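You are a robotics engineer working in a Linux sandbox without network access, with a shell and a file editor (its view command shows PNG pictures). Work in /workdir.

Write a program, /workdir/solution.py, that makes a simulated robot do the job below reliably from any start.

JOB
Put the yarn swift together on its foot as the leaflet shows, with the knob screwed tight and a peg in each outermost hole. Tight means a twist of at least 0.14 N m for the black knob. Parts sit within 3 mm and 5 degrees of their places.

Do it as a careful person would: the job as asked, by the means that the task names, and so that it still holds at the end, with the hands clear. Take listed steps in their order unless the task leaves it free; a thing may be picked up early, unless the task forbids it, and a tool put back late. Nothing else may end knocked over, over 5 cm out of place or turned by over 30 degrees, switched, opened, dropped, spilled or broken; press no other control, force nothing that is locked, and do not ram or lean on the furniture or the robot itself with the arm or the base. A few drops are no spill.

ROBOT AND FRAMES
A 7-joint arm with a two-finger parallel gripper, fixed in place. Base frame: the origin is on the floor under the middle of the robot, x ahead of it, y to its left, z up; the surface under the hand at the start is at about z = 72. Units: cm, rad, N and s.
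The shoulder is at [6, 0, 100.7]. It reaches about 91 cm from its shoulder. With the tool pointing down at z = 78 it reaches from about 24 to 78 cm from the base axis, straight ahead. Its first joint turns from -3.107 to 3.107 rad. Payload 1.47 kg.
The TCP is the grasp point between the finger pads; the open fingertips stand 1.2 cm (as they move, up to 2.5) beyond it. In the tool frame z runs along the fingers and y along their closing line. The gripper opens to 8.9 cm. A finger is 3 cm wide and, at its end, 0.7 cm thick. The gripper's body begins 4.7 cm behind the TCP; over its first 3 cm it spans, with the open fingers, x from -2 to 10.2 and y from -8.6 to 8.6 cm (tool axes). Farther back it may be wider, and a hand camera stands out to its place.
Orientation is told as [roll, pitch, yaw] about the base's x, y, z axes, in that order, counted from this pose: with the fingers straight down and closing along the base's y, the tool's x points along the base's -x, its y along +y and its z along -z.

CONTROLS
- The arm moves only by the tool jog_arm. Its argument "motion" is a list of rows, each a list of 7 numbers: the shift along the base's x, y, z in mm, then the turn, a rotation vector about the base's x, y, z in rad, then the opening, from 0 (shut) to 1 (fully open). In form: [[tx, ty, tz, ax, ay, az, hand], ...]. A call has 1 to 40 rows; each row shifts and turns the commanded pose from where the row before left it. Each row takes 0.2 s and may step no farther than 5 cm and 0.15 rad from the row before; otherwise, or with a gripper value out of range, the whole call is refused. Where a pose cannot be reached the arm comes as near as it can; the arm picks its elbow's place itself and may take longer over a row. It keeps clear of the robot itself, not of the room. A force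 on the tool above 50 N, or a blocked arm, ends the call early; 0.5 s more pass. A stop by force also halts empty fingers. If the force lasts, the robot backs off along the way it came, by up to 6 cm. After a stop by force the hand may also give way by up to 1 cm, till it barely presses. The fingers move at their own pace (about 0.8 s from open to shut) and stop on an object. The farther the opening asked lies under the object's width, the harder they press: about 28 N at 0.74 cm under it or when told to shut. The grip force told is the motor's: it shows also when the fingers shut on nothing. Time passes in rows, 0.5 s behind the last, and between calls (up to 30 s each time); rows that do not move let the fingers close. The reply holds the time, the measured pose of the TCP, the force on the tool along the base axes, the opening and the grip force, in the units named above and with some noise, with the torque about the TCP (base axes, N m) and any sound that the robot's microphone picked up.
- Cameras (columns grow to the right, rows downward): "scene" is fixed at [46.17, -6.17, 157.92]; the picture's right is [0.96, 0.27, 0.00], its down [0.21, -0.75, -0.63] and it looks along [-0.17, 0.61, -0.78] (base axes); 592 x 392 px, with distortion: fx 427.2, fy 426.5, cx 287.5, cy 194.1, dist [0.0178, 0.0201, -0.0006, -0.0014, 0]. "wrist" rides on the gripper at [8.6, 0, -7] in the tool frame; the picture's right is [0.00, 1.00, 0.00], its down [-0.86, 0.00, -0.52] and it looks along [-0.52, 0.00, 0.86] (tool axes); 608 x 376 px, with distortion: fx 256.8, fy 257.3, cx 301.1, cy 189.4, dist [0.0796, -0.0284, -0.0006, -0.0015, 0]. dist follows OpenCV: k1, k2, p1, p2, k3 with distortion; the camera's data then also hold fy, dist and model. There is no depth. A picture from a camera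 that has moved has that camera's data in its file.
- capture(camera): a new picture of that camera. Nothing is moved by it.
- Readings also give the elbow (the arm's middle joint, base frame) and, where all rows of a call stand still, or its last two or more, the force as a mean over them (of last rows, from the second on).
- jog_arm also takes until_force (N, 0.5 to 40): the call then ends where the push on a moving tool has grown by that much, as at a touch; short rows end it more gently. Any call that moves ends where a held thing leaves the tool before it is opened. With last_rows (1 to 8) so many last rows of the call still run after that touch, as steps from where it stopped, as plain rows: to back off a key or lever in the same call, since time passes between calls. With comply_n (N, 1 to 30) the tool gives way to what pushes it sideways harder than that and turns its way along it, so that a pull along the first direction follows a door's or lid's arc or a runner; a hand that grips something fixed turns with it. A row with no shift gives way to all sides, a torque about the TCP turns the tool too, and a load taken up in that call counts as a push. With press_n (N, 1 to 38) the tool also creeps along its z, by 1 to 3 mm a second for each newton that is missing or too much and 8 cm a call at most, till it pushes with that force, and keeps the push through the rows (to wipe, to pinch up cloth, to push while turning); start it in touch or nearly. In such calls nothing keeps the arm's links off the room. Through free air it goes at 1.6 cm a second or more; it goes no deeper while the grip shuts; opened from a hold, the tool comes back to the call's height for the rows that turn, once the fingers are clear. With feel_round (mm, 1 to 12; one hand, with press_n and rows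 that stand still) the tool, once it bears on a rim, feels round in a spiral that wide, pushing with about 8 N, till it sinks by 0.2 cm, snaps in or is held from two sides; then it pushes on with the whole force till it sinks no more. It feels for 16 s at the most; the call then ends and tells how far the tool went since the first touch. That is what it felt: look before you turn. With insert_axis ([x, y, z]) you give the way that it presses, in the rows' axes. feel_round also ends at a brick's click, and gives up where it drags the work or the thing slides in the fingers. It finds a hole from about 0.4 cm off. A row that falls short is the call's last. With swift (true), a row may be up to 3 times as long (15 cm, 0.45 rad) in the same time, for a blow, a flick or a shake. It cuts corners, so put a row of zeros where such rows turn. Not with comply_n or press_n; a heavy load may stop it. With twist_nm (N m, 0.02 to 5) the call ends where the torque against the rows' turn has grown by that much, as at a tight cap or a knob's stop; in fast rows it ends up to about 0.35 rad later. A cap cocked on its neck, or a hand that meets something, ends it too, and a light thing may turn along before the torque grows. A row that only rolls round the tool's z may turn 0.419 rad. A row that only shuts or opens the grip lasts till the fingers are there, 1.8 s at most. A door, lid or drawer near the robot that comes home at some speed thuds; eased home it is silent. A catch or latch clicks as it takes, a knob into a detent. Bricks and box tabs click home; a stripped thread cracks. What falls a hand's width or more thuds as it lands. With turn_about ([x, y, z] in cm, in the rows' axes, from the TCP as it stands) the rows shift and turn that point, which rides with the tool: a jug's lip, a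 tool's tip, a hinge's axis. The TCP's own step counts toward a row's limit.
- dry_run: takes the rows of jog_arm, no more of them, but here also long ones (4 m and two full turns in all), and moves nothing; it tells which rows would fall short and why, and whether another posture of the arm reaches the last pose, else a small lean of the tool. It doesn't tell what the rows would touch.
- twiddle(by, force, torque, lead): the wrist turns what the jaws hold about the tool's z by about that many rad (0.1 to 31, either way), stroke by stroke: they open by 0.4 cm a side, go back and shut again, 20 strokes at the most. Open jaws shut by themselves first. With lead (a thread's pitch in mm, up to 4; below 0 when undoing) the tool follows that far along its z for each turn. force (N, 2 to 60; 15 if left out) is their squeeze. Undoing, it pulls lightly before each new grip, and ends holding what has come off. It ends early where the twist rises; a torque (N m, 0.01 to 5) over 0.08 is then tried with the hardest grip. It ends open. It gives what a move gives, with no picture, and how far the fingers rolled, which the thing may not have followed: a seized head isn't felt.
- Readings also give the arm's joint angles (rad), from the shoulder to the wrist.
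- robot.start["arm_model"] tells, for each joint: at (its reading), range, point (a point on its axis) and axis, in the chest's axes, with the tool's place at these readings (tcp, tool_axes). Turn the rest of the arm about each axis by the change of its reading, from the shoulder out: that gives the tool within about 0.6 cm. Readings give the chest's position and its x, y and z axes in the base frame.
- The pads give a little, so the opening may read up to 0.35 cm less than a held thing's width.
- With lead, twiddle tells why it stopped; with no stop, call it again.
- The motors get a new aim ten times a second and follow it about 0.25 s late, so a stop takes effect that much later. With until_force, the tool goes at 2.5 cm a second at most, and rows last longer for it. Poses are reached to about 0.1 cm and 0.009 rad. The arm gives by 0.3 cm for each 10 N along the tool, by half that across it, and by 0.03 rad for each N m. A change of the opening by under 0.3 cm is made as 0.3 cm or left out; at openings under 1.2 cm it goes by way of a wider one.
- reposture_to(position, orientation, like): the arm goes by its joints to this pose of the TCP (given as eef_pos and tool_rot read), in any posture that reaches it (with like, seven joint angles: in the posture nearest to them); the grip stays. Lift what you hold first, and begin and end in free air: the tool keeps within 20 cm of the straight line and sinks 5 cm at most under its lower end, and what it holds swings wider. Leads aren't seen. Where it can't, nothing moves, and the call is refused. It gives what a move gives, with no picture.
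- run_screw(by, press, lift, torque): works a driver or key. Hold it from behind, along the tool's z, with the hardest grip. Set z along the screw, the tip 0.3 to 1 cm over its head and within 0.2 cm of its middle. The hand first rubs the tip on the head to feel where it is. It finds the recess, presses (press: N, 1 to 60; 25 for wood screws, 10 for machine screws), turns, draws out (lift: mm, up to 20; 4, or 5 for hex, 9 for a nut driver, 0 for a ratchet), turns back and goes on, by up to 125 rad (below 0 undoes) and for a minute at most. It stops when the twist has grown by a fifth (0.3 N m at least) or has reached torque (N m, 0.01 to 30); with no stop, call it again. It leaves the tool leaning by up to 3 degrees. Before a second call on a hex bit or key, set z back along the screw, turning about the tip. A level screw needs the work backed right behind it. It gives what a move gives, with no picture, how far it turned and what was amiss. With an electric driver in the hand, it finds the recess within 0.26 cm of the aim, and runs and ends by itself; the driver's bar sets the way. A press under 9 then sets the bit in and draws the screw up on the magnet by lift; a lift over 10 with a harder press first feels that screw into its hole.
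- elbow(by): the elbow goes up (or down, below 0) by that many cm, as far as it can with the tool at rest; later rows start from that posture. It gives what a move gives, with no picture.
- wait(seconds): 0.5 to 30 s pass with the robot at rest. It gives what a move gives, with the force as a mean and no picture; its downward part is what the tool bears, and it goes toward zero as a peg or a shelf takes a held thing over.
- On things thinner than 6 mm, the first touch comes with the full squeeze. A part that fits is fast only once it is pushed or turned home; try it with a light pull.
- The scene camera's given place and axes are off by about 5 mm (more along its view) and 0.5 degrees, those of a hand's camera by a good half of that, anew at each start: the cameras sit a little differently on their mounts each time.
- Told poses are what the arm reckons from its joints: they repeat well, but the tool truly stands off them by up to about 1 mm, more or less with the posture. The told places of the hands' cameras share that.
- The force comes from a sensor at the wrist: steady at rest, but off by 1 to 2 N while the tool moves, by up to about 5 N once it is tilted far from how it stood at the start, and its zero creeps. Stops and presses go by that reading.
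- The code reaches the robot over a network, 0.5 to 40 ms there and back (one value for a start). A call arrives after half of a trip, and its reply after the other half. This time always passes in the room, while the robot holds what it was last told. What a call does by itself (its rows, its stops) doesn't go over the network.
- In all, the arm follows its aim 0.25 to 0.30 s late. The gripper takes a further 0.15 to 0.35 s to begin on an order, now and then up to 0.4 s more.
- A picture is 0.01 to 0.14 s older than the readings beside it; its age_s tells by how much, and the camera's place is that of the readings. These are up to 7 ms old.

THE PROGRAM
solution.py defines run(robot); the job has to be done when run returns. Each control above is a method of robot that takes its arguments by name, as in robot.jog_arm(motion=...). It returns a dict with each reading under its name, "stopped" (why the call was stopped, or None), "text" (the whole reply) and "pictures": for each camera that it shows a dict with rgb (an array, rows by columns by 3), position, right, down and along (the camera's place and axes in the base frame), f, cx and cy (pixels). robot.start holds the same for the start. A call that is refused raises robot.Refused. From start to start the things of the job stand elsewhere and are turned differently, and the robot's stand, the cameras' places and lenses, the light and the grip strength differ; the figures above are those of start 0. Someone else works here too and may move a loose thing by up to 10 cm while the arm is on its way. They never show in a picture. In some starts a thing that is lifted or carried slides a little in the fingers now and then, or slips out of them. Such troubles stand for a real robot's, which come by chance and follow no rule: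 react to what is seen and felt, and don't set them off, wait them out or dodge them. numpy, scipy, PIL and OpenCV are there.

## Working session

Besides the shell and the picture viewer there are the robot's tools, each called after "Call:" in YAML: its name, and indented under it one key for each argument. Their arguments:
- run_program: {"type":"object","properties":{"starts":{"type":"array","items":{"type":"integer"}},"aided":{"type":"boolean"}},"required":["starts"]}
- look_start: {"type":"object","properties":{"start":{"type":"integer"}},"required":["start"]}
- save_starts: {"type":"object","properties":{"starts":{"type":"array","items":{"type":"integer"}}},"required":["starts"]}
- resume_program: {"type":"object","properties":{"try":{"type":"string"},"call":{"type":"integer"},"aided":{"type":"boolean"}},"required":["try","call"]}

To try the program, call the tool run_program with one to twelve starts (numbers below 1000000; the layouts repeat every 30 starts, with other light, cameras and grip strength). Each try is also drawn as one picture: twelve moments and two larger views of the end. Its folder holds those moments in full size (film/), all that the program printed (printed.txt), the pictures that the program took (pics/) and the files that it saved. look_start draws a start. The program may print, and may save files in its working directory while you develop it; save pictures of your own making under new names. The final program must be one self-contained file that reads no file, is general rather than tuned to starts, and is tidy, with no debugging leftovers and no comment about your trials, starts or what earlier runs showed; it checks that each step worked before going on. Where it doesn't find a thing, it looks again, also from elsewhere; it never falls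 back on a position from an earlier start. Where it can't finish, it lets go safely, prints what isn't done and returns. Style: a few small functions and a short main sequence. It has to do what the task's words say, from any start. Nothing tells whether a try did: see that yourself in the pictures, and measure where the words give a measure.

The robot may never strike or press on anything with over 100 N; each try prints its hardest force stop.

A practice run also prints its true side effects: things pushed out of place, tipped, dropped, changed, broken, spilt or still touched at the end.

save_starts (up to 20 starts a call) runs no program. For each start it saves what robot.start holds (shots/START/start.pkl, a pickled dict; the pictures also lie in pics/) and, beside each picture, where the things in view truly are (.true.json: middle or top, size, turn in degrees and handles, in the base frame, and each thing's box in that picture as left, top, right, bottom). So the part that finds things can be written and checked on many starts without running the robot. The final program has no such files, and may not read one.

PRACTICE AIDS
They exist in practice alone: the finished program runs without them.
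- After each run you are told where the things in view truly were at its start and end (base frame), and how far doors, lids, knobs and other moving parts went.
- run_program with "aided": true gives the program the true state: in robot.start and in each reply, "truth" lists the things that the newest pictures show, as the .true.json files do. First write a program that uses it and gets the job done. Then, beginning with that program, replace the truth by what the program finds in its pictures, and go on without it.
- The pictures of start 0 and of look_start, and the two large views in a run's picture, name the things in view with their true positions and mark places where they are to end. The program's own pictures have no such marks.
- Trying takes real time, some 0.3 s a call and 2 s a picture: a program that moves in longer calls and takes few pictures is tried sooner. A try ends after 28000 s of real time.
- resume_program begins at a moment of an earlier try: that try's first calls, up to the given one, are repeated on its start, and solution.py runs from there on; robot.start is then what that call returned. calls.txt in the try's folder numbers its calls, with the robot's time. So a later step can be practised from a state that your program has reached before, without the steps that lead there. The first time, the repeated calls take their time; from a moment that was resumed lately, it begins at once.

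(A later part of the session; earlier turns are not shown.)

```bash
cd /workdir && ls && ls runs | tail -20 && wc -l src/*.py
```

```text
__pycache__
data
dev
pics
runs
shots
solution.py
src
start0
tmp
023_start9
024_start9
025_start0
025_start1
025_start10
025_start11
025_start12
025_start2
025_start3
025_start4
025_start5
025_start6
025_start7
025_start8
026_start0
027_start11
028_start0
029_start0
030_start0
031_start0
  162 src/a_head.py
  260 src/b_view.py
   84 src/c_find.py
  171 src/d_plan.py
   98 src/e_hand.py
  112 src/f_survey.py
  247 src/g_steps.py
 1134 total
```

```bash
cd /workdir && cat src/a_head.py src/b_view.py src/c_find.py
```

```text
"""Put the yarn swift together: washer, dark arm, pale arm, knob, then four pegs.

The wrist camera is calibrated on the holes of the swift's arms. Every part is
found in its pictures, measured again in the fingers, set in place and checked.
Lengths are in cm, angles in rad.
"""
from dataclasses import dataclass, field, replace
from functools import cache, cached_property
from itertools import permutations, product

import cv2
import numpy as np
from scipy.ndimage import gaussian_filter1d, maximum_filter
from scipy.optimize import least_squares
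from scipy.spatial.transform import Rotation

UP = np.array([0.0, 0.0, 1.0])
TABLE = 72.0

# The kit. Heights of seats are those of a part's underside.
ARM_HALF, ARM_WIDTH, ARM_HEIGHT, NOTCH = 18.5, 2.6, 1.8, 0.9
KIT = {"washer": 1, "dark": 1, "pale": 1, "knob": 1, "peg": 4}
ARMS = ("dark", "pale")
HOLES = np.array([-16.2, -12.7, -9.2, 0.0, 9.2, 12.7, 16.2])
PEG_LENGTH, TENON, PEG_HEAD = 10.0, 1.5, 9.3
SPINDLE_TOP = TABLE + 8.7
CROSS_TOP = TABLE + 7.5
SEAT = {"washer": TABLE + 5.2, "dark": TABLE + 5.7, "pale": TABLE + 5.7,
        "knob": TABLE + 7.6, "peg": CROSS_TOP - TENON}
KNOB_ON_THREAD = TABLE + 8.33
TIGHT = 0.25  # N m, well over the 0.14 asked for
BOARD = 0.4  # thickness of the board that bears the pegs' block
PEG_IN_BLOCK = TABLE + 0.5
WIDTH = {"washer": 3.4, "dark": ARM_WIDTH, "pale": ARM_WIDTH, "knob": 3.1, "peg": 1.7}
HOVER = {"washer": 5.0, "dark": 4.2, "pale": 4.2, "knob": 2.6, "peg": 4.0}  # above the seat, for the last look
LEAFLET_HALF, LEAFLET_DEPTH, LEAFLET_HEIGHT = 21.0, 19.3, 26.5

# The robot.
SHOULDER = np.array([6.0, 0.0, 100.7])
FULL_OPENING = 8.88
LONGEST_STRETCH = 63.3
DOWNWARD = np.diag([-1.0, 1.0, -1.0])
FINGER = [(0.7, 0.0, 1.9), (1.2, 1.9, 4.2), (2.0, 4.2, 5.6), (4.2, 5.6, 7.2)]  # thickness, from, to behind the tip


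class Trouble(Exception):
    """A step did not go as planned; the hand is safe to open or to lift."""


# ------------------------------------------------------------------ geometry

def heading(angle):
    return np.array([np.cos(angle), np.sin(angle), 0.0])


def bearing(vector):
    return np.arctan2(vector[1], vector[0])


def wrapped(angle, period=2 * np.pi):
    return (angle + period / 2) % period - period / 2


def turn(vector):
    return Rotation.from_rotvec(vector).as_matrix()


def at_height(point, z):
    return np.array([point[0], point[1], z])


def apart(a, b):
    """Distance as seen from above."""
    return np.linalg.norm(a[..., :2] - b[..., :2], axis=-1)


@dataclass
class Pose:
    """A place and its axes. Parts have their origin in the middle of the underside."""
    at: np.ndarray
    axes: np.ndarray = field(default_factory=lambda: np.eye(3))

    def place(self, points):
        return self.at + np.asarray(points, float) @ self.axes.T

    def local(self, points):
        return (points - self.at) @ self.axes

    def __matmul__(self, other):
        return Pose(self.place(other.at), self.axes @ other.axes)

    def inverse(self):
        return Pose(-self.at @ self.axes, self.axes.T)

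    def nudged(self, step):
        """Shifted and turned by six numbers along its own axes."""
        return self @ Pose(step[:3], turn(step[3:6]))

    def raised(self, height):
        return Pose(self.at + height * UP, self.axes)

    @property
    def angle(self):
        return bearing(self.axes[:, 0])

    @property
    def tilt(self):
        return np.arccos(np.clip(self.axes[2, 2], -1, 1))


def flat(point, angle=0.0):
    return Pose(np.array(point, float), turn(angle * UP))


def turned(*profile):
    """Surface points of a convex turned piece, from (radius, height) pairs."""
    angles = np.linspace(0, 2 * np.pi, 48, endpoint=False)
    return np.array([[r * np.cos(a), r * np.sin(a), h] for r, h in profile for a in angles])


BAR = np.array([[x, side * y, z] for x in np.linspace(-ARM_HALF, ARM_HALF, 38) for side in (-1, 1)
                for y, z in ((1.2, 0.0), (1.3, 0.1), (1.3, 1.7), (1.2, 1.8))])
SHAPE = {
    "dark": [BAR], "pale": [BAR], "cross": [BAR, BAR[:, [1, 0, 2]]],
    "foot": [turned((6.0, 0.2), (6.22, 0.9), (6.1, 1.4))],
    "washer": [turned((1.7, 0.0), (1.7, 0.5))],
    "knob": [turned((1.53, 0.33), (1.53, 1.6), (1.3, 1.95))],
    "peg": [turned((0.88, 1.5), (0.82, 1.9), (0.68, 2.3)), turned((0.68, 2.0), (0.68, 9.0)),
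            turned((0.68, 8.6), (0.88, PEG_HEAD), (0.5, PEG_LENGTH))],
}


def hole_points(kind):
    """Middles of the holes on the upper side of an arm or of the whole cross."""
    if kind not in ARMS + ("cross",):
        return np.zeros((0, 3))
    if kind == "cross":
        points = hole_points("pale")[HOLES != 0]
        return np.vstack([points, points[:, [1, 0, 2]]])
    points = np.c_[HOLES, 0 * HOLES, np.full(len(HOLES), ARM_HEIGHT)]
    points[HOLES == 0, 2] -= NOTCH if kind == "dark" else 0
    return points


def fingertip(width):
    """How far the fingertips stand beyond the TCP at an opening."""
    return np.sqrt(5.5 ** 2 - (width / 2 - 0.9) ** 2) - 3.0


def finger_boxes(width):
    """The fingers as boxes in the tool frame, each a list of (low, high) for x, y and z."""
    tip = fingertip(width)
    return [[(-1.5, 1.5), (side * width / 2, side * (width / 2 + thick)), (tip - to, tip - start)]
            for side in (-1, 1) for thick, start, to in FINGER]


def leaflet_corners(leaflet):
    """The leaflet's pose lies on the middle of its lower edge, with x pointing behind it."""
    return leaflet.place([[depth, side * (LEAFLET_HALF + 0.5), z] for side in (-1, 1)
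                          for depth, z in ((0, 0), (LEAFLET_DEPTH, LEAFLET_HEIGHT), (LEAFLET_DEPTH, 0))])


# ------------------------------------------------------------------ pictures

def ramp(values, low, high):
    return np.clip((values - low) / (high - low), 0, 1)


class View:
    """One picture with its camera. Colours are logarithms, counted from the table's blue."""

    def __init__(self, picture, mount=np.zeros(6)):
        left, _, right = np.linalg.svd(np.c_[picture["right"], picture["down"], picture["along"]])
        self.told = Pose(np.array(picture["position"], float), left @ right)
        self.camera = self.told.nudged(mount)
        self.focal = np.array([picture["f"], picture.get("fy", picture["f"])])
        self.middle = np.array([picture["cx"], picture["cy"]]) - 0.5
        self.lens = np.array(picture.get("dist", np.zeros(5)), float)
        self.rgb = cv2.GaussianBlur(np.asarray(picture["rgb"], np.float32), (0, 0), 0.6)
        self.seen = np.ones(self.rgb.shape[:2], np.float32)

    @cached_property
    def colour(self):
        red, green, blue = np.moveaxis(np.log(self.rgb + 8), 2, 0)
        warm, lit = red - blue, self.rgb[..., 1] > 45
        table = lit & (warm < np.percentile(warm[lit], 3) + 0.12)
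        shades = {"red": red - green, "yellow": green - blue, "warm": warm, "light": green, "wood": red}
        return {name: shade - np.median(shade[table]) for name, shade in shades.items()}

    def shade(self, name):
        """A colour channel, or how much each pixel looks like a material (0 to 1)."""
        c = self.colour
        if name not in c:
            neutral = ramp(c["warm"], 0.08, 0.16) * ramp(c["warm"], 0.6, 0.45)
            c[name] = {
                "table": lambda: ramp(c["warm"], 0.2, 0.1),
                "white": lambda: neutral * ramp(c["light"], 0.05, 0.3),
                "black": lambda: neutral * ramp(c["light"], -0.1, -0.4),
                "orange": lambda: ramp(c["red"], 0.42, 0.54),
                "gold": lambda: ramp(c["yellow"] - c["red"], 0.35, 0.6),
                "timber": lambda: ramp(c["warm"], 0.3, 0.55),
                "dull": lambda: -c["light"] - 2 * np.minimum(abs(c["warm"] - 0.33), 0.35),
            }[name]()
        return c[name]

    def project(self, points, camera=None):
        inside = (camera or self.camera).local(points)
        xy = inside[..., :2] / np.maximum(inside[..., 2:], 0.1)
        x, y = xy[..., :1], xy[..., 1:]
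        k1, k2, p1, p2, k3 = self.lens
        r2 = np.minimum(x * x + y * y, 2.6)
        bent = xy * (1 + r2 * (k1 + r2 * (k2 + r2 * k3)) + 2 * np.clip(p1 * y + p2 * x, -0.1, 0.1))
        return (bent + r2 * [p2, p1]) * self.focal + self.middle

    def read(self, image, pixels):
        pixels = np.asarray(pixels, np.float32)
        flat_pixels = pixels.reshape(-1, pixels.shape[-2], 2)
        values = cv2.remap(image, flat_pixels[..., 0], flat_pixels[..., 1], cv2.INTER_LINEAR)
        return values.reshape(pixels.shape[:-1] + image.shape[2:])

    def sample(self, names, points):
        """The named shades at these points of the room (0 where hidden), then whether they are seen."""
        pixels = self.project(points)
        seen = self.read(self.seen, pixels)
        return [self.read(self.shade(name), pixels) * seen for name in names] + [seen]

    def hide(self, corners):
        """Leave out what a convex body covers."""
        pairs = np.array(list(permutations(corners, 2)))
        points = np.vstack([pairs[:, 0] * t + pairs[:, 1] * (1 - t) for t in np.linspace(0.5, 1, 8)])
        points = points[self.camera.local(points)[:, 2] > 1.5]
        if len(points) > 2:
            hull = cv2.convexHull(self.project(points).astype(np.int32))
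            cv2.fillConvexPoly(self.seen, hull, 0)
            cv2.polylines(self.seen, [hull], True, 0, 5)


def floor_grid(middle, half, step, z):
    ticks = np.arange(-half, half + step / 2, step)
    x, y = np.meshgrid(ticks + middle[0], ticks + middle[1])
    return np.dstack([x, y, np.full_like(x, z)])


def ring_mean(image, inner, outer, step):
    reach = int(outer / step)
    radius = step * np.hypot(*np.mgrid[-reach:reach + 1, -reach:reach + 1])
    kernel = ((radius >= inner) & (radius <= outer)).astype(np.float32)
    return cv2.filter2D(image, -1, kernel / kernel.sum())


def peaks(score, grid, least, spacing):
    """(score, point) of the local maxima, best first, no two of them closer than spacing."""
    found = []
    rows, columns = np.nonzero((score > least) & (score == maximum_filter(score, 5)))
    for row, column in sorted(zip(rows, columns), key=lambda index: -score[index])[:400]:
        if all(apart(grid[row, column], point) > spacing for _, point in found):
            found.append((score[row, column], grid[row, column]))
    return found


def falling(profiles):
    """How much each profile falls from one sample to the next."""
    return -gaussian_filter1d(profiles, 3, axis=1, order=1, mode="nearest")


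def steepest(slopes, ticks):
    """The tick at which each row of slopes is greatest."""
    near = abs(np.arange(len(ticks)) - slopes.argmax(1)[:, None]) <= 8
    weight = np.clip(slopes - 0.6 * slopes.max(1, keepdims=True), 0, None) * near + 1e-12
    return (weight * ticks).sum(1) / weight.sum(1)


# ------------------------------------------------------------------ measuring

FINE = 0.2
# The shade that falls at a part's outline, and by how much per pixel at least.
OUTLINE_SHADE = {"washer": ("yellow", 0.06), "knob": ("dull", 0.06), "peg": ("red", 0.025),
                 **dict.fromkeys(("foot", "cross") + ARMS, ("warm", 0.07))}


def outline(view, kind, pose):
    """Points of a part, in its own frame, that form its outline, with the normals there."""
    hulls, points, normals = [], [np.zeros((0, 3))], [np.zeros((0, 2))]
    for piece in SHAPE[kind]:
        seen_from = view.camera.local(pose.place(piece))
        piece = piece[np.hypot(*seen_from[:, :2].T) < 1.6 * seen_from[:, 2]]
        if len(piece) > 2:
            pixels = view.project(pose.place(piece)).astype(np.float32)
            order = cv2.convexHull(pixels, returnPoints=False)[:, 0]
            hulls.append((piece[order], pixels[order]))
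    for corners, pixels in hulls:
        side = np.roll(pixels, -1, 0) - pixels
        length = np.linalg.norm(side, axis=1) + 1e-6
        ends = np.cumsum(length)
        marks = np.linspace(0, ends[-1], int(np.clip(ends[-1] / 2, 12, 200)), endpoint=False)
        k = np.searchsorted(ends, marks, "right")
        share = 1 - ((ends[k] - marks) / length[k])[:, None]
        free = [all(cv2.pointPolygonTest(other, tuple(pixel), True) < -0.5
                    for _, other in hulls if other is not pixels) for pixel in pixels[k] + share * side[k]]
        points.append((corners[k] + share * (np.roll(corners, -1, 0)[k] - corners[k]))[free])
        normals.append((side[k, ::-1] * [1, -1] / length[k, None])[free])
    return np.vstack(points), np.vstack(normals)


def outline_marks(view, kind, pose, reach):
    """Edges sought within reach of a part's outline. From afar they are told by the part's shade, then by any contrast.

    Rows hold the point, the normal, the pixel (nan where none is found) and whether the shade is right there.
    """
    points, normals = outline(view, kind, pose)
    if not len(points):
        return np.zeros((0, 8))
    pixels = view.project(pose.place(points))
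    span = max(3.0, reach * view.focal[0] / np.linalg.norm(pose.at - view.camera.at))
    ticks = np.arange(-span, span, 0.25)
    lines = pixels[:, None] + ticks[:, None] * normals[:, None]
    name, least = OUTLINE_SHADE[kind]
    slopes = 4 * falling(view.read(view.shade(name), lines)) / least
    right_shade = slopes.max(1) > 1
    if reach < FINE:
        slopes = np.linalg.norm(falling(view.read(view.rgb, lines)), axis=2) * np.exp(-(ticks / span) ** 2)
    offsets = np.where(slopes.max(1) > 1, steepest(slopes, ticks), np.nan)
    inside = np.all((pixels > span) & (pixels < np.array(view.seen.shape[::-1]) - span - 1), axis=1)
    marks = np.c_[points, normals, pixels + offsets[:, None] * normals, right_shade]
    return marks[inside & (view.read(view.seen, pixels) > 0.5)]


def centre_hole(view, point, axes):
    """The exact middle of the hole near a point, in the plane of axes; nan if it is not round."""
    rim = np.array([heading(a) for a in np.linspace(0, 2 * np.pi, 32, endpoint=False)])
    ticks = np.arange(0.15, 0.85, 0.0125)
    design = np.c_[rim[:, :2], np.ones(len(rim))]
    for _ in range(4):
        colours = np.log(view.read(view.rgb, view.project(point + (rim @ axes.T)[:, None] * ticks[:, None])) + 8)
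        unlike_wood = np.linalg.norm(colours - colours[:, -8:].mean(1, keepdims=True), axis=-1)
        radii = steepest(falling(np.tanh(unlike_wood / 0.6)), ticks)
        good = np.ones(len(rim), bool)
        for limit in (0.12, 0.08, 0.05):
            circle = np.linalg.lstsq(design[good], radii[good], rcond=None)[0]
            good = abs(design @ circle - radii) < limit
        point = point + axes[:, :2] @ circle[:2]
    return point if good.mean() > 0.7 and 0.35 < circle[2] < 0.62 else np.full(3, np.nan)


def hole_scores(view, grid, step):
    """How much each point of a grid looks like a dark hole in wood, and how light the wood is."""
    wood, timber, seen = view.sample(["wood", "timber"], grid)
    around = ring_mean(wood, 0.65, 1.0, step)
    uneven = np.sqrt(np.abs(ring_mean(wood * wood, 0.65, 1.0, step) - around ** 2))
    score = around - ring_mean(wood, 0, 0.3, step) - uneven
    fits = (ring_mean(timber, 0.65, 1.0, step) > 0.4) & (ring_mean(seen, 0, 1.0, step) > 0.98)
    return score * fits, around


def hole_marks(view, kind, pose, reach=0.0):
    """The holes of an arm, in the form of outline_marks. With reach, the darkest spot that near is taken."""
    marks = []
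    for hole in hole_points(kind):
        near, sight = pose.place(hole), view.camera.at - pose.place(hole)
        if (sight @ pose.axes[:, 2] < 0.55 * np.linalg.norm(sight) or np.linalg.norm(sight) > 52
                or view.sample([], pose.place(hole + floor_grid((0, 0), 0.6, 0.6, 0)))[0].min() < 1):
            continue
        if reach:
            grid = pose.place(hole + floor_grid((0, 0), reach + 1.0, 0.1, 0.0))
            near = grid[10:-10, 10:-10].reshape(-1, 3)[hole_scores(view, grid, 0.1)[0][10:-10, 10:-10].argmax()]
        pixel = view.project(centre_hole(view, near, pose.axes))
        marks += [[*hole, *normal, *pixel, True] for normal in ((1, 0), (0, 1), (-1, 0), (0, -1))]
    return np.reshape(marks, (-1, 8))


def misfit(view, pose, marks, camera=None):
    """How many pixels each mark lies inside the part's outline."""
    return ((view.project(pose.place(marks[:, :3]), camera) - marks[:, 5:7]) * marks[:, 3:5]).sum(1)


def measure(kind, pose, views, slack, reach=0.8):
    """Fit a part to its edges and holes. slack gives how far each of its six freedoms may be off.

    Returns the pose and the share of the sought marks that agree with it.
    """
    scale, guess = np.r_[slack, 0.7], np.zeros(7)
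    for search in (reach, reach, max(reach / 2, FINE), 0.15, 0.12):
        near = pose.nudged(guess * scale)
        marks = [outline_marks(view, kind, near, search) for view in views]
        if search < FINE:
            marks = [np.vstack([edges] + [hole_marks(view, kind, near)] * 4) for view, edges in zip(views, marks)]

        def errors(x):
            moved = pose.nudged(x * scale)
            return np.concatenate([misfit(view, moved, m) + x[6] * scale[6] for view, m in zip(views, marks)])

        soft = 0.4 + 6 * (search - 0.12)
        guess = least_squares(lambda x: np.r_[0.7 * soft * np.arctan(np.nan_to_num(errors(x)) / soft), x], guess).x
    agreeing = (abs(errors(guess)) < 1.0) * np.vstack(marks)[:, 7]
    return pose.nudged(guess * scale), agreeing.sum() / max(len(agreeing), 20)


def calibrate(views, arms):
    """The camera's error on its mount, from the arms' holes seen from several sides; and the misfit."""
    slide = np.array([1, 1, 0, 0, 0, 1.0])
    guess = np.zeros(6 + 6 * len(arms))

    def placed(x):
        return {kind: pose.nudged(step * slide) for (kind, pose), step in zip(arms.items(), x[6:].reshape(-1, 6))}

    for reach in (1.4, 0.4):
        marks = [(view, kind, hole_marks(view, kind, pose, reach))
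                 for view in views for kind, pose in placed(guess).items()]

        def errors(x):
            poses = placed(x)
            found = np.concatenate([misfit(v, poses[k], m, v.told.nudged(x[:6])) for v, k, m in marks])
            return found[np.isfinite(found)]

        guess = least_squares(lambda x: np.r_[errors(x), 0.3 * x[:3], 15 * x[3:6], 0.01 * x[6:]],
                              guess, loss="soft_l1", f_scale=0.3).x
        for view in views:
            view.camera = view.told.nudged(guess[:6])
    left = abs(errors(guess))
    return guess[:6], np.percentile(left, 85) if len(left) > 120 else np.inf


# ------------------------------------------------------------------ finding

def find_foot(view):
    """The orange disc on the blue table, or None."""
    step = 0.5
    grid = floor_grid((10, 0), 85, step, TABLE + 1.2)
    warm, table, _ = view.sample(["warm", "table"], grid)
    warm = np.minimum(warm, 1.0)
    score = ring_mean(warm, 0, 5.5, step) - ring_mean(warm, 7, 9, step)
    found = peaks(score * (ring_mean(table, 7, 11, step) > 0.25), grid, 0.5, 10)
    return flat(at_height(found[0][1], TABLE)) if found else None


def find_leaflet(views, foot):
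    """The leaflet's lower edge: a white border of known length that faces the foot. Or None."""
    step, best, found = 0.4, 0.4, None
    across, deep = np.meshgrid(np.arange(-45, 45, step), np.arange(7, 40, step))
    points = np.dstack([deep, across, 0 * deep])
    for angle in bearing(foot.at - SHOULDER) + np.radians(np.arange(-60, 61, 1.5)):
        frame = flat(foot.at, angle)
        white, seen = np.sum([v.sample(["white"], frame.place(points)) for v in views], axis=0)
        white = cv2.blur(white / np.maximum(seen, 1), (int(2 * LEAFLET_HALF / step), 2))
        score = white[3:] - white[:-3]
        if score.max() > best:
            best = score.max()
            found = flat(frame.place(points[1:-2].reshape(-1, 3)[score.argmax()]), angle)
    return found


def find_arm(kind, views, foot, z=TABLE):
    """The arm with its underside at height z, by the pattern of its holes: a list of one pose or none."""
    grid = floor_grid(foot.at, 55, 0.12, z + ARM_HEIGHT)
    bar = np.array([[x, y, ARM_HEIGHT] for x in np.arange(-18, 18.1, 1.0) for y in (-0.8, 0.8)])
    guesses = []
    for view in views:
        score, wood = hole_scores(view, grid, 0.12)
        right_tone = (wood > 0.42) if kind == "pale" else (wood < 0.42)
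        holes = np.array([point for _, point in peaks(score * right_tone, grid, 0.2, 1.5)[:40]])
        for first, second in permutations(holes, 2):
            for inner, outer in ((4, 5), (5, 6), (4, 6)):
                if abs(apart(first, second) - HOLES[outer] + HOLES[inner]) < 0.4:
                    angle = bearing(second - first)
                    pose = flat(at_height(first - HOLES[inner] * heading(angle), z), angle)
                    hits = np.sum(apart(pose.place(hole_points(kind))[:, None], holes).min(1) < 0.6)
                    timber, seen = np.sum([v.sample(["timber"], pose.place(bar)) for v in views], axis=0)
                    guesses.append((hits + 12 * timber.sum() / max(seen.sum(), 1), pose))
    score, pose = max(guesses, key=lambda guess: guess[0], default=(0, None))
    return [pose] if score > 11.5 else []


def find_cross(views, foot):
    """The direction of the dark arm on the spindle: a list of one angle or none."""
    angles = np.radians(np.arange(0, 180, 1.0))
    bar = np.array([[x, y, CROSS_TOP - TABLE] for x in np.r_[-18:-6.5, 7:18.5] for y in (-0.9, 0.9)])
    points = np.array([flat(foot.at, angle).place(bar) for angle in angles])
    timber, wood, seen = np.sum([view.sample(["timber", "wood"], points) for view in views], axis=(0, 3))
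    score = (timber - np.maximum(wood - 0.3 * seen, 0)) / np.maximum(seen, 1)
    score = gaussian_filter1d(score, 1.5, mode="wrap")
    return [angles[score.argmax()]] if score.max() > 0.6 else []


def find_discs(kind, views, foot):
    """Places where the washer or the knob seems to lie, the likeliest first."""
    step, name, z = 0.25, {"washer": "gold", "knob": "black"}[kind], {"washer": 1.0, "knob": 1.3}[kind]
    grid = floor_grid(foot.at, 50, step, TABLE + z)
    scores = []
    for view in views:
        shade, table, _ = view.sample([name, "table"], grid)
        score = ring_mean(shade, 0, 1.4, step) - ring_mean(shade, 2.4, 3.2, step)
        scores.append(score * (ring_mean(table, 0, 8, step) > 0.15))
    score = 0.7 * np.max(scores, axis=0) + 0.3 * np.mean(scores, axis=0)
    return [flat(at_height(point, TABLE + 0.4)) for _, point in peaks(score, grid, 0.3, 3)]


def find_standing_pegs(views, foot):
    """Pegs in their block: places whose whole upright line looks orange from every side."""
    heights = PEG_IN_BLOCK + np.linspace(2.3, 9.7, 7)
    grid = floor_grid(foot.at, 36, 0.2, PEG_IN_BLOCK)
    orange, seen = np.sum([view.sample(["orange"], grid + (z - PEG_IN_BLOCK) * UP)
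                           for view in views for z in heights], axis=0)
    score = cv2.GaussianBlur(orange / np.maximum(seen, 2 * len(heights)), (0, 0), 1.5)
    return [flat(point) for _, point in peaks(score * (apart(grid, foot.at) > 8), grid, 0.6, 2.8)]
```

```bash
cd /workdir && cat src/d_plan.py src/e_hand.py src/f_survey.py
```

```text
# ------------------------------------------------------------------ room and reach

def tool(at, facing, lean=0.0, roll=0.0):
    """A pose of the TCP. The camera is on the side that it faces; lean tips the fingers that way."""
    return Pose(np.array(at, float), Rotation.from_euler("xyz", [roll, lean, facing + np.pi]).as_matrix() @ DOWNWARD)


def tool_angles(pose):
    """(facing, lean, roll), with facing counted so that the wrist never turns through its stop."""
    roll, lean, yaw = Rotation.from_matrix(pose.axes @ DOWNWARD).as_euler("xyz")
    outward = bearing(pose.at - SHOULDER)
    return np.array([outward + wrapped(yaw + np.pi - outward), lean, roll])


def wrist_twist(pose):
    return abs(tool_angles(pose)[0] - bearing(pose.at - SHOULDER))


def stretch(pose):
    """The distance that upper arm and forearm have to span."""
    along = pose.axes[:, 2]
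    wrist = pose.at - 24.7 * along - SHOULDER
    return np.hypot(wrist @ along, np.linalg.norm(np.cross(wrist, along)) - 7.6)


def within_reach(pose):
    """The pose, drawn toward the shoulder as far as need be."""
    while stretch(pose) > LONGEST_STRETCH:
        pose = Pose(pose.at - 0.3 * heading(bearing(pose.at - SHOULDER)), pose.axes)
    return pose


def between(start, end, step):
    """Poses on the straight way from start to end, a row's step apart."""
    first, last = tool_angles(start), tool_angles(end)
    count = int(max(np.linalg.norm(end.at - start.at) / step, np.linalg.norm(last - first) / 0.12)) + 1
    return [tool(start.at + t * (end.at - start.at), *(first + t * (last - first)))
            for t in np.arange(1, count + 1) / count]


# For collisions, a body is a set of upright cylinders: rows of x, y, z, radius and half height.
BULK = {
    "foot": [(0, 0, top / 2, radius, top / 2) for radius, top in ((6.3, 1.5), (5, 1.9), (3.2, 3), (2.1, 5.2), (0.5, 8.7))],
    "washer": [(0, 0, 0.25, 1.7, 0.25)],
    "knob": [(0, 0, 1.0, 1.55, 1.0)],
    "peg": [(0, 0, z, 0.88, 0.88) for z in np.linspace(0.88, 9.12, 6)],
    "block": [(0, 0, 0.5, 2.0, 1.0)],
    **dict.fromkeys(ARMS, [(x, 0, 0.9, 1.4, 0.9) for x in np.linspace(-17.3, 17.3, 29)]),
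}


@cache
def hand_bulk(opening):
    """The fingers, the gripper's body with the camera, and the wrist, in the tool frame."""
    rows = []
    for thick, start, end in FINGER:
        radius = min(thick / 2, 0.75)
        for x, out, back in product(np.linspace(radius - 1.5, 1.5 - radius, 4), {radius, thick - radius},
                                    (start + radius, end - radius)):
            rows += [(x, side * (opening / 2 + out), fingertip(opening) - back, radius, radius) for side in (-1, 1)]
    rows += [(x, y, -5.7, 1.0, 1.0) for x, y in product(np.linspace(-1, 9.2, 7), np.linspace(-4, 4, 6))]
    rows += [(x, y, -10.2, 2.5, 2.5) for x, y in product(np.linspace(-2, 8.2, 4), np.linspace(-4.2, 4.2, 4))]
    return np.array(rows + [(0, 0, z, 6.5, 6.5) for z in (-17, -25)])


@dataclass(eq=False)
class Part:
    kind: str
    pose: Pose

    def bulk(self, frame=Pose(np.zeros(3))):
        rows = np.array(BULK[self.kind], float)
        return np.c_[(frame @ self.pose).place(rows[:, :3]), rows[:, 3:]]


@dataclass
class Bench:
    """What is known of the table. Fitted parts turn with the cross and are given in its frame."""
    foot: Pose
    cross: Pose = None
    leaflet: Pose = None
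    loose: list = field(default_factory=list)
    fitted: list = field(default_factory=list)
    views: list = field(default_factory=list)

    def obstacles(self, but=None):
        return np.vstack([Part("foot", self.foot).bulk()] + [part.bulk(self.cross) for part in self.fitted]
                         + [part.bulk() for part in self.loose if part is not but])

    def hand_gaps(self, pose, opening, obstacles):
        """As gaps, for the hand at a pose; the last column is the sloping leaflet."""
        rows = hand_bulk(opening)
        body = np.c_[pose.place(rows[:, :3]), rows[:, 3:]]
        beside, above = gaps(body, obstacles)
        depth, side, height = self.leaflet.local(body[:, :3]).T
        slope = np.minimum((depth + body[:, 3] + 1.0) / LEAFLET_DEPTH, 1.0) * LEAFLET_HEIGHT
        return np.c_[beside, abs(side) - body[:, 3] - LEAFLET_HALF - 1.5], np.c_[above, height - body[:, 3] / 2 - slope]


def of_kind(parts, *kinds):
    return [part for part in parts if part.kind in kinds]


def gaps(body, obstacles):
    """How far each cylinder of a body stays beside, and above, each obstacle."""
    beside = apart(body[:, None], obstacles) - body[:, 3:4] - obstacles[:, 3]
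    return beside, body[:, 2:3] - body[:, 4:5] - obstacles[:, 2] - obstacles[:, 4]


def lift_needed(beside, above):
    return np.max(1.2 - above[beside < 1.5], initial=0.0)


# ------------------------------------------------------------------ choosing grips

# Where the pads take a part (in its frame), how far behind the fingertips that lies, and the opening before.
HOLD = {"washer": ((0, 0, 0.25), 0.28, 4.8), "knob": ((0, 0, 1.2), 0.55, 4.6), "peg": ((0, 0, PEG_HEAD), 1.7, 2.8),
        "dark": ((-2.0, 0, 0.9), 0.65, 4.2), "pale": ((-3.2, 0, 0.9), 0.65, 4.2)}
SPINS = np.radians(np.arange(0, 360, 10))


def rating(bench, pose, opening, obstacles):
    """How good a pose of the hand is: free of things, upright and easy on the wrist. Below 0 it is unfit."""
    if max(stretch(pose), stretch(pose.raised(12))) > LONGEST_STRETCH or wrist_twist(pose) > 2.3:
        return -9.0
    room = np.maximum(*bench.hand_gaps(pose, opening, obstacles)).min()
    return min(room, 1.2) * (1 - 0.7 * abs(tool_angles(pose)[1])) * (1 - 0.08 * wrist_twist(pose))


def grip_at(part, facing, lean):
    """The pose of the TCP that takes a part, with the fingertips clear of the table."""
    point, inset, _ = HOLD[part.kind]
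    frame = flat(part.pose.at, facing) if part.kind in ARMS else part.pose
    axes = tool(part.pose.at, facing, lean).axes
    tips = frame.place(point) + inset * axes[:, 2]
    tips[2] = max(tips[2], TABLE + (0.12 if part.kind == "washer" else 0.22) + 1.5 * abs(np.sin(lean)))
    return Pose(tips - fingertip(WIDTH[part.kind]) * axes[:, 2], axes)


def in_fingers(grip, part):
    """The part in the frame of a tool that has shut on it, which centres and squares it."""
    seen = grip.inverse() @ part.pose
    pitch = np.arctan2(-seen.axes[0, 2], -seen.axes[2, 2])
    return Part(part.kind, Pose(seen.at * [1, 0, 1], turn([0, pitch, 0]) @ DOWNWARD))


def best_seat(bench, load, seats):
    """Of a part's equal seats, the one that suits the hand best, with its rating."""
    obstacles = bench.obstacles()
    hovering = [(bench.cross @ seat @ load.pose.inverse()).raised(HOVER[load.kind]) for seat in seats]
    scores = [rating(bench, pose, HOLD[load.kind][2], obstacles) for pose in hovering]
    return max(scores), seats[np.argmax(scores)]


def best_grip(bench, part, seats=None):
    """(rating, facing, lean) of the best grip on a part from which one of the seats is reached."""
    obstacles = bench.obstacles(but=part)
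    facings = part.pose.angle + np.array([0, np.pi]) if part.kind in ARMS else SPINS
    leans = (0.0, 0.1, 0.2) if part.kind == "washer" else np.arange(0, 0.65, 0.1)
    rated = [(rating(bench, grip_at(part, facing, lean), HOLD[part.kind][2], obstacles), facing, lean)
             for lean in leans for facing in facings]
    feasible = {}
    for score, facing, lean in sorted(rated, reverse=True):
        load = in_fingers(grip_at(part, facing, lean), part)
        if seats is not None and lean not in feasible:
            feasible[lean] = best_seat(bench, load, seats)[0] > 0.2
        if score > 0.05 and feasible.get(lean, True):
            return score, facing, lean
    return -9.0, 0.0, 0.0


# ------------------------------------------------------------------ the hand

class Hand:
    """Moves, grips and takes pictures. What it holds, its load, is given in the tool frame."""

    def __init__(self, robot):
        self.robot, self.reading = robot, robot.start
        self.opening, self.mount, self.load = FULL_OPENING, np.zeros(6), None

    @property
    def pose(self):
        roll, lean, yaw = self.reading["tool_rot"]
        return tool(self.reading["eef_pos"], yaw - np.pi, lean, roll)

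    @property
    def width(self):
        return self.reading["gripper_width"]

    @property
    def held(self):
        return self.pose @ self.load.pose

    def follow(self, corners, step, **options):
        """Go straight from corner to corner. Returns whether something stopped the hand."""
        poses = [self.pose]
        for corner in corners:
            poses += between(poses[-1], corner, step) + [corner]
        rows = [[*10 * (b.at - a.at), *Rotation.from_matrix(b.axes @ a.axes.T).as_rotvec(), self.opening / FULL_OPENING]
                for a, b in zip(poses, poses[1:] + poses[-1:])]
        for first in range(0, len(rows), 40):
            self.reading = self.robot.jog_arm(motion=np.array(rows[first:first + 40]).tolist(), **options)
            if self.load and self.width < WIDTH[self.load.kind] - 0.7:
                self.load = None
                raise Trouble("a part slipped out of the fingers")
            if self.reading["stopped"]:
                return True
        return False

    def move(self, *corners, step=3.5):
        if self.follow(corners, step) or np.linalg.norm(self.pose.at - corners[-1].at) > 1.0:
            raise Trouble("the hand did not get where it should")

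    def bring(self, goal):
        """Put the load exactly at a pose."""
        self.move(goal @ self.load.pose.inverse(), step=1.5)
        for _ in range(3):
            error = goal.at - self.held.at
            if np.linalg.norm(error) > 0.025:
                self.move(Pose(self.pose.at + error, self.pose.axes))

    def lower(self, goal, force=4.0, step=0.16):
        """Go down to a pose of the TCP, or until something is touched. Returns whether it was."""
        return self.follow([goal, goal], step, until_force=force)

    def feel_round(self, width_mm):
        """Ease the load over an edge of the spindle."""
        self.reading = self.robot.jog_arm(motion=[[0.0] * 7] * 3, press_n=4.0, feel_round=width_mm, insert_axis=[0, 0, -1])

    def is_held(self):
        """Whether the load resists a small push to either side."""
        rest = self.pose
        held = all(self.follow([rest.nudged(np.array([0, side, 0, 0, 0, 0]))] * 2, 0.1, until_force=2.5) for side in (0.4, -0.4))
        self.move(rest)
        return held

    def open_to(self, opening):
        self.opening, self.load = opening, None
        self.reading = self.robot.jog_arm(motion=[[0.0] * 6 + [opening / FULL_OPENING]] * 3)

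    def look(self):
        view = View(self.robot.capture(camera="wrist")["pictures"]["wrist"], self.mount)
        for box in finger_boxes(self.width):
            view.hide(self.pose.place(list(product(*box))))
        return view


def travel(hand, bench, goal):
    """Go to a pose over all that is in the way, and no higher. An arm is first drawn away from the leaflet."""
    corners, obstacles = [hand.pose, goal], bench.obstacles()
    if hand.load and hand.load.kind in ARMS:
        behind = bench.leaflet.axes[:, 0]
        corners.insert(1, Pose(hand.pose.at - max((hand.held.at - bench.foot.at) @ behind, 0) * behind, hand.pose.axes))
    level = [Pose(at_height(corner.at, max(hand.pose.at[2], goal.at[2])), corner.axes) for corner in corners]
    lift = 0.0
    for pose in [pose for start, end in zip(level, level[1:]) for pose in between(start, end, 1.5)]:
        lift = max(lift, lift_needed(*bench.hand_gaps(pose, max(hand.opening, round(hand.width)), obstacles)))
        if hand.load:
            lift = max(lift, lift_needed(*gaps(hand.load.bulk(pose), obstacles)))
    hand.move(*[within_reach(corner.raised(lift)) for corner in level], goal)


def look_from(hand, bench, pose):
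    """A picture from a pose, or from as near to it as there is room."""
    pose = within_reach(pose)
    travel(hand, bench, within_reach(pose.raised(lift_needed(*bench.hand_gaps(pose, hand.opening, bench.obstacles())))))
    return hand.look()


# ------------------------------------------------------------------ looking over the table

# How far a part's first guess may be off, in each of its six freedoms.
ON_TABLE = {"washer": [1, 1, 1, 0, 0, 0], "knob": [1, 1, 0, 0, 0, 0], "peg": [0.4, 0.4, 0, 0, 0, 0],
            **dict.fromkeys(ARMS, [1, 1, 0, 0, 0, 0.05])}


def overviews(hand, bench, attempt):
    """Pictures of the table from the left, the middle and the right; every attempt from other places."""
    outward = bench.leaflet.angle if bench.leaflet else bearing(bench.foot.at - SHOULDER)
    frame = flat(bench.foot.at + 5 * bool(attempt) * heading(2.4 * attempt), outward)
    hand.opening = FULL_OPENING
    views = []
    for ahead, aside, facing, lean in ((-4, 20, np.pi / 2, 0), (2, 3, 0, 0.12), (-3, -18, -np.pi / 2, 0)):
        pose = within_reach(tool(frame.place([ahead, aside, 34]), outward + facing, lean))
        hand.move(within_reach(Pose(at_height(hand.pose.at, pose.at[2]), hand.pose.axes)), pose)
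        views.append(hand.look())
    return views


def sight(kind, bench):
    """The loose parts of a kind that the last overviews show."""
    views, foot, fitted = bench.views, bench.foot, of_kind(bench.fitted, kind)
    if kind == "peg":
        guesses = [guess for guess in find_standing_pegs(views, foot)
                   if all(apart(guess.at, bench.cross.place(peg.pose.at)) > 1.5 for peg in fitted)]
    elif kind in ARMS:
        guesses = find_arm(kind, views, foot)
    else:
        guesses = find_discs(kind, views, foot)[:3]
    if kind == "knob":
        heights = [measure(kind, guess, views, [1, 1, 0.5, 0, 0, 0])[0].at[2] for guess in guesses]
        guesses = [flat(at_height(guess.at, TABLE + BOARD * (z > TABLE + BOARD / 2))) for guess, z in zip(guesses, heights)]
    fits = [measure(kind, guess, views, ON_TABLE[kind]) for guess in guesses]
    return [Part(kind, pose) for pose, share in fits if share > 0.4][:KIT[kind] - len(fitted)]


def sight_cross(bench, views, near_hub=True):
    """Measure the spindle's place and how the arms on it have turned."""
    foot, share = measure("foot", bench.foot, views, [0.1, 0.1, 0, 0, 0, 0], 0.3) if near_hub else (None, 0)
    cross = flat(at_height((foot if share > 0.3 else bench.foot).at, SEAT["dark"]), bench.cross.angle)
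    arms, play = len(of_kind(bench.fitted, *ARMS)), 0.03 if near_hub else 0.1
    if arms:
        cross, share = measure("dark" if arms == 1 else "cross", cross, views, [play, play, 0, 0, 0, 0.2])
    if share > 0.4:
        bench.cross = cross


def is_seated(bench, part):
    """Whether the last overviews show a part in its seat."""
    seat = bench.cross @ part.pose
    pose, share = measure(part.kind, seat, bench.views, [0.1, 0.1, 0.5, 0.02, 0.02, 0.02 * (part.kind in ARMS)])
    return share > 0.35 and np.linalg.norm(pose.at - seat.at) < 0.35


def survey(hand, bench, placed=None):
    """Find the leaflet, the cross and all loose parts, and see whether a part just placed sits.

    While something is missing, look again from elsewhere.
    """
    for attempt in range(4):
        bench.views = overviews(hand, bench, attempt)
        bench.leaflet = find_leaflet(bench.views, bench.foot) or bench.leaflet
        for view in bench.views:
            view.hide(leaflet_corners(bench.leaflet))
        if placed and placed not in bench.fitted:
            bench.fitted.append(placed)
        if of_kind(bench.fitted, *ARMS):
            for angle in find_cross(bench.views, bench.foot):
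                bench.cross = flat(bench.cross.at, bench.cross.angle + wrapped(angle - bench.cross.angle, np.pi))
            sight_cross(bench, bench.views)
        bench.fitted = [part for part in bench.fitted if (part is not placed and part.kind != "peg") or is_seated(bench, part)]
        bench.loose = [part for kind in KIT if len(of_kind(bench.fitted, kind)) < KIT[kind]
                       for part in sight(kind, bench)]
        bench.loose += [Part("block", peg.pose) for peg in of_kind(bench.loose, "peg")]
        missing = [kind for kind in KIT if len(of_kind(bench.loose + bench.fitted, kind)) < KIT[kind]]
        if not missing:
            return
    raise Trouble("not found: " + ", ".join(missing))


def get_bearings(hand):
    """Find the foot and the leaflet, and calibrate the wrist camera."""
    foot = find_foot(View(hand.robot.start["pictures"]["scene"]))
    outward = bearing(foot.at - SHOULDER)
    above = within_reach(tool(foot.at + 34 * UP, outward))
    hand.reading = hand.robot.reposture_to(position=above.at.tolist(), orientation=[0.0, 0.0, float(outward - np.pi)],
                                           like=[float(outward), 0.3, 0.0, 1.4, 0.0, 1.1, 0.0])
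    bench = Bench(foot)
    for attempt in range(4):
        views = overviews(hand, bench, attempt)
        bench.foot = measure("foot", find_foot(views[1]) or bench.foot, views, [1, 1, 0, 0, 0, 0], 1.2)[0]
        bench.leaflet = find_leaflet(views, bench.foot)
        if bench.leaflet is None:
            continue
        for view in views:
            view.hide(leaflet_corners(bench.leaflet))
        arms = {kind: pose for kind in ARMS for pose in find_arm(kind, views, bench.foot)}
        if not arms:
            continue
        nearest = min(arms.values(), key=lambda arm: apart(arm.at, SHOULDER))
        outward = bearing(nearest.at - SHOULDER)
        for facing in outward + np.array([-np.pi / 2, 0, np.pi / 2]):
            views.append(look_from(hand, bench, tool(nearest.at - 6 * heading(outward) + 21 * UP, facing)))
        hand.mount, misfit_px = calibrate(views, arms)
        bench.foot, share = measure("foot", bench.foot, views, [1, 1, 0, 0, 0, 0], 1.0)
        if misfit_px < 0.5 and share > 0.5:
            bench.cross = flat(at_height(bench.foot.at, SEAT["dark"]))
            return bench
    raise Trouble("the foot, the leaflet or the arms are not to be made out")
```

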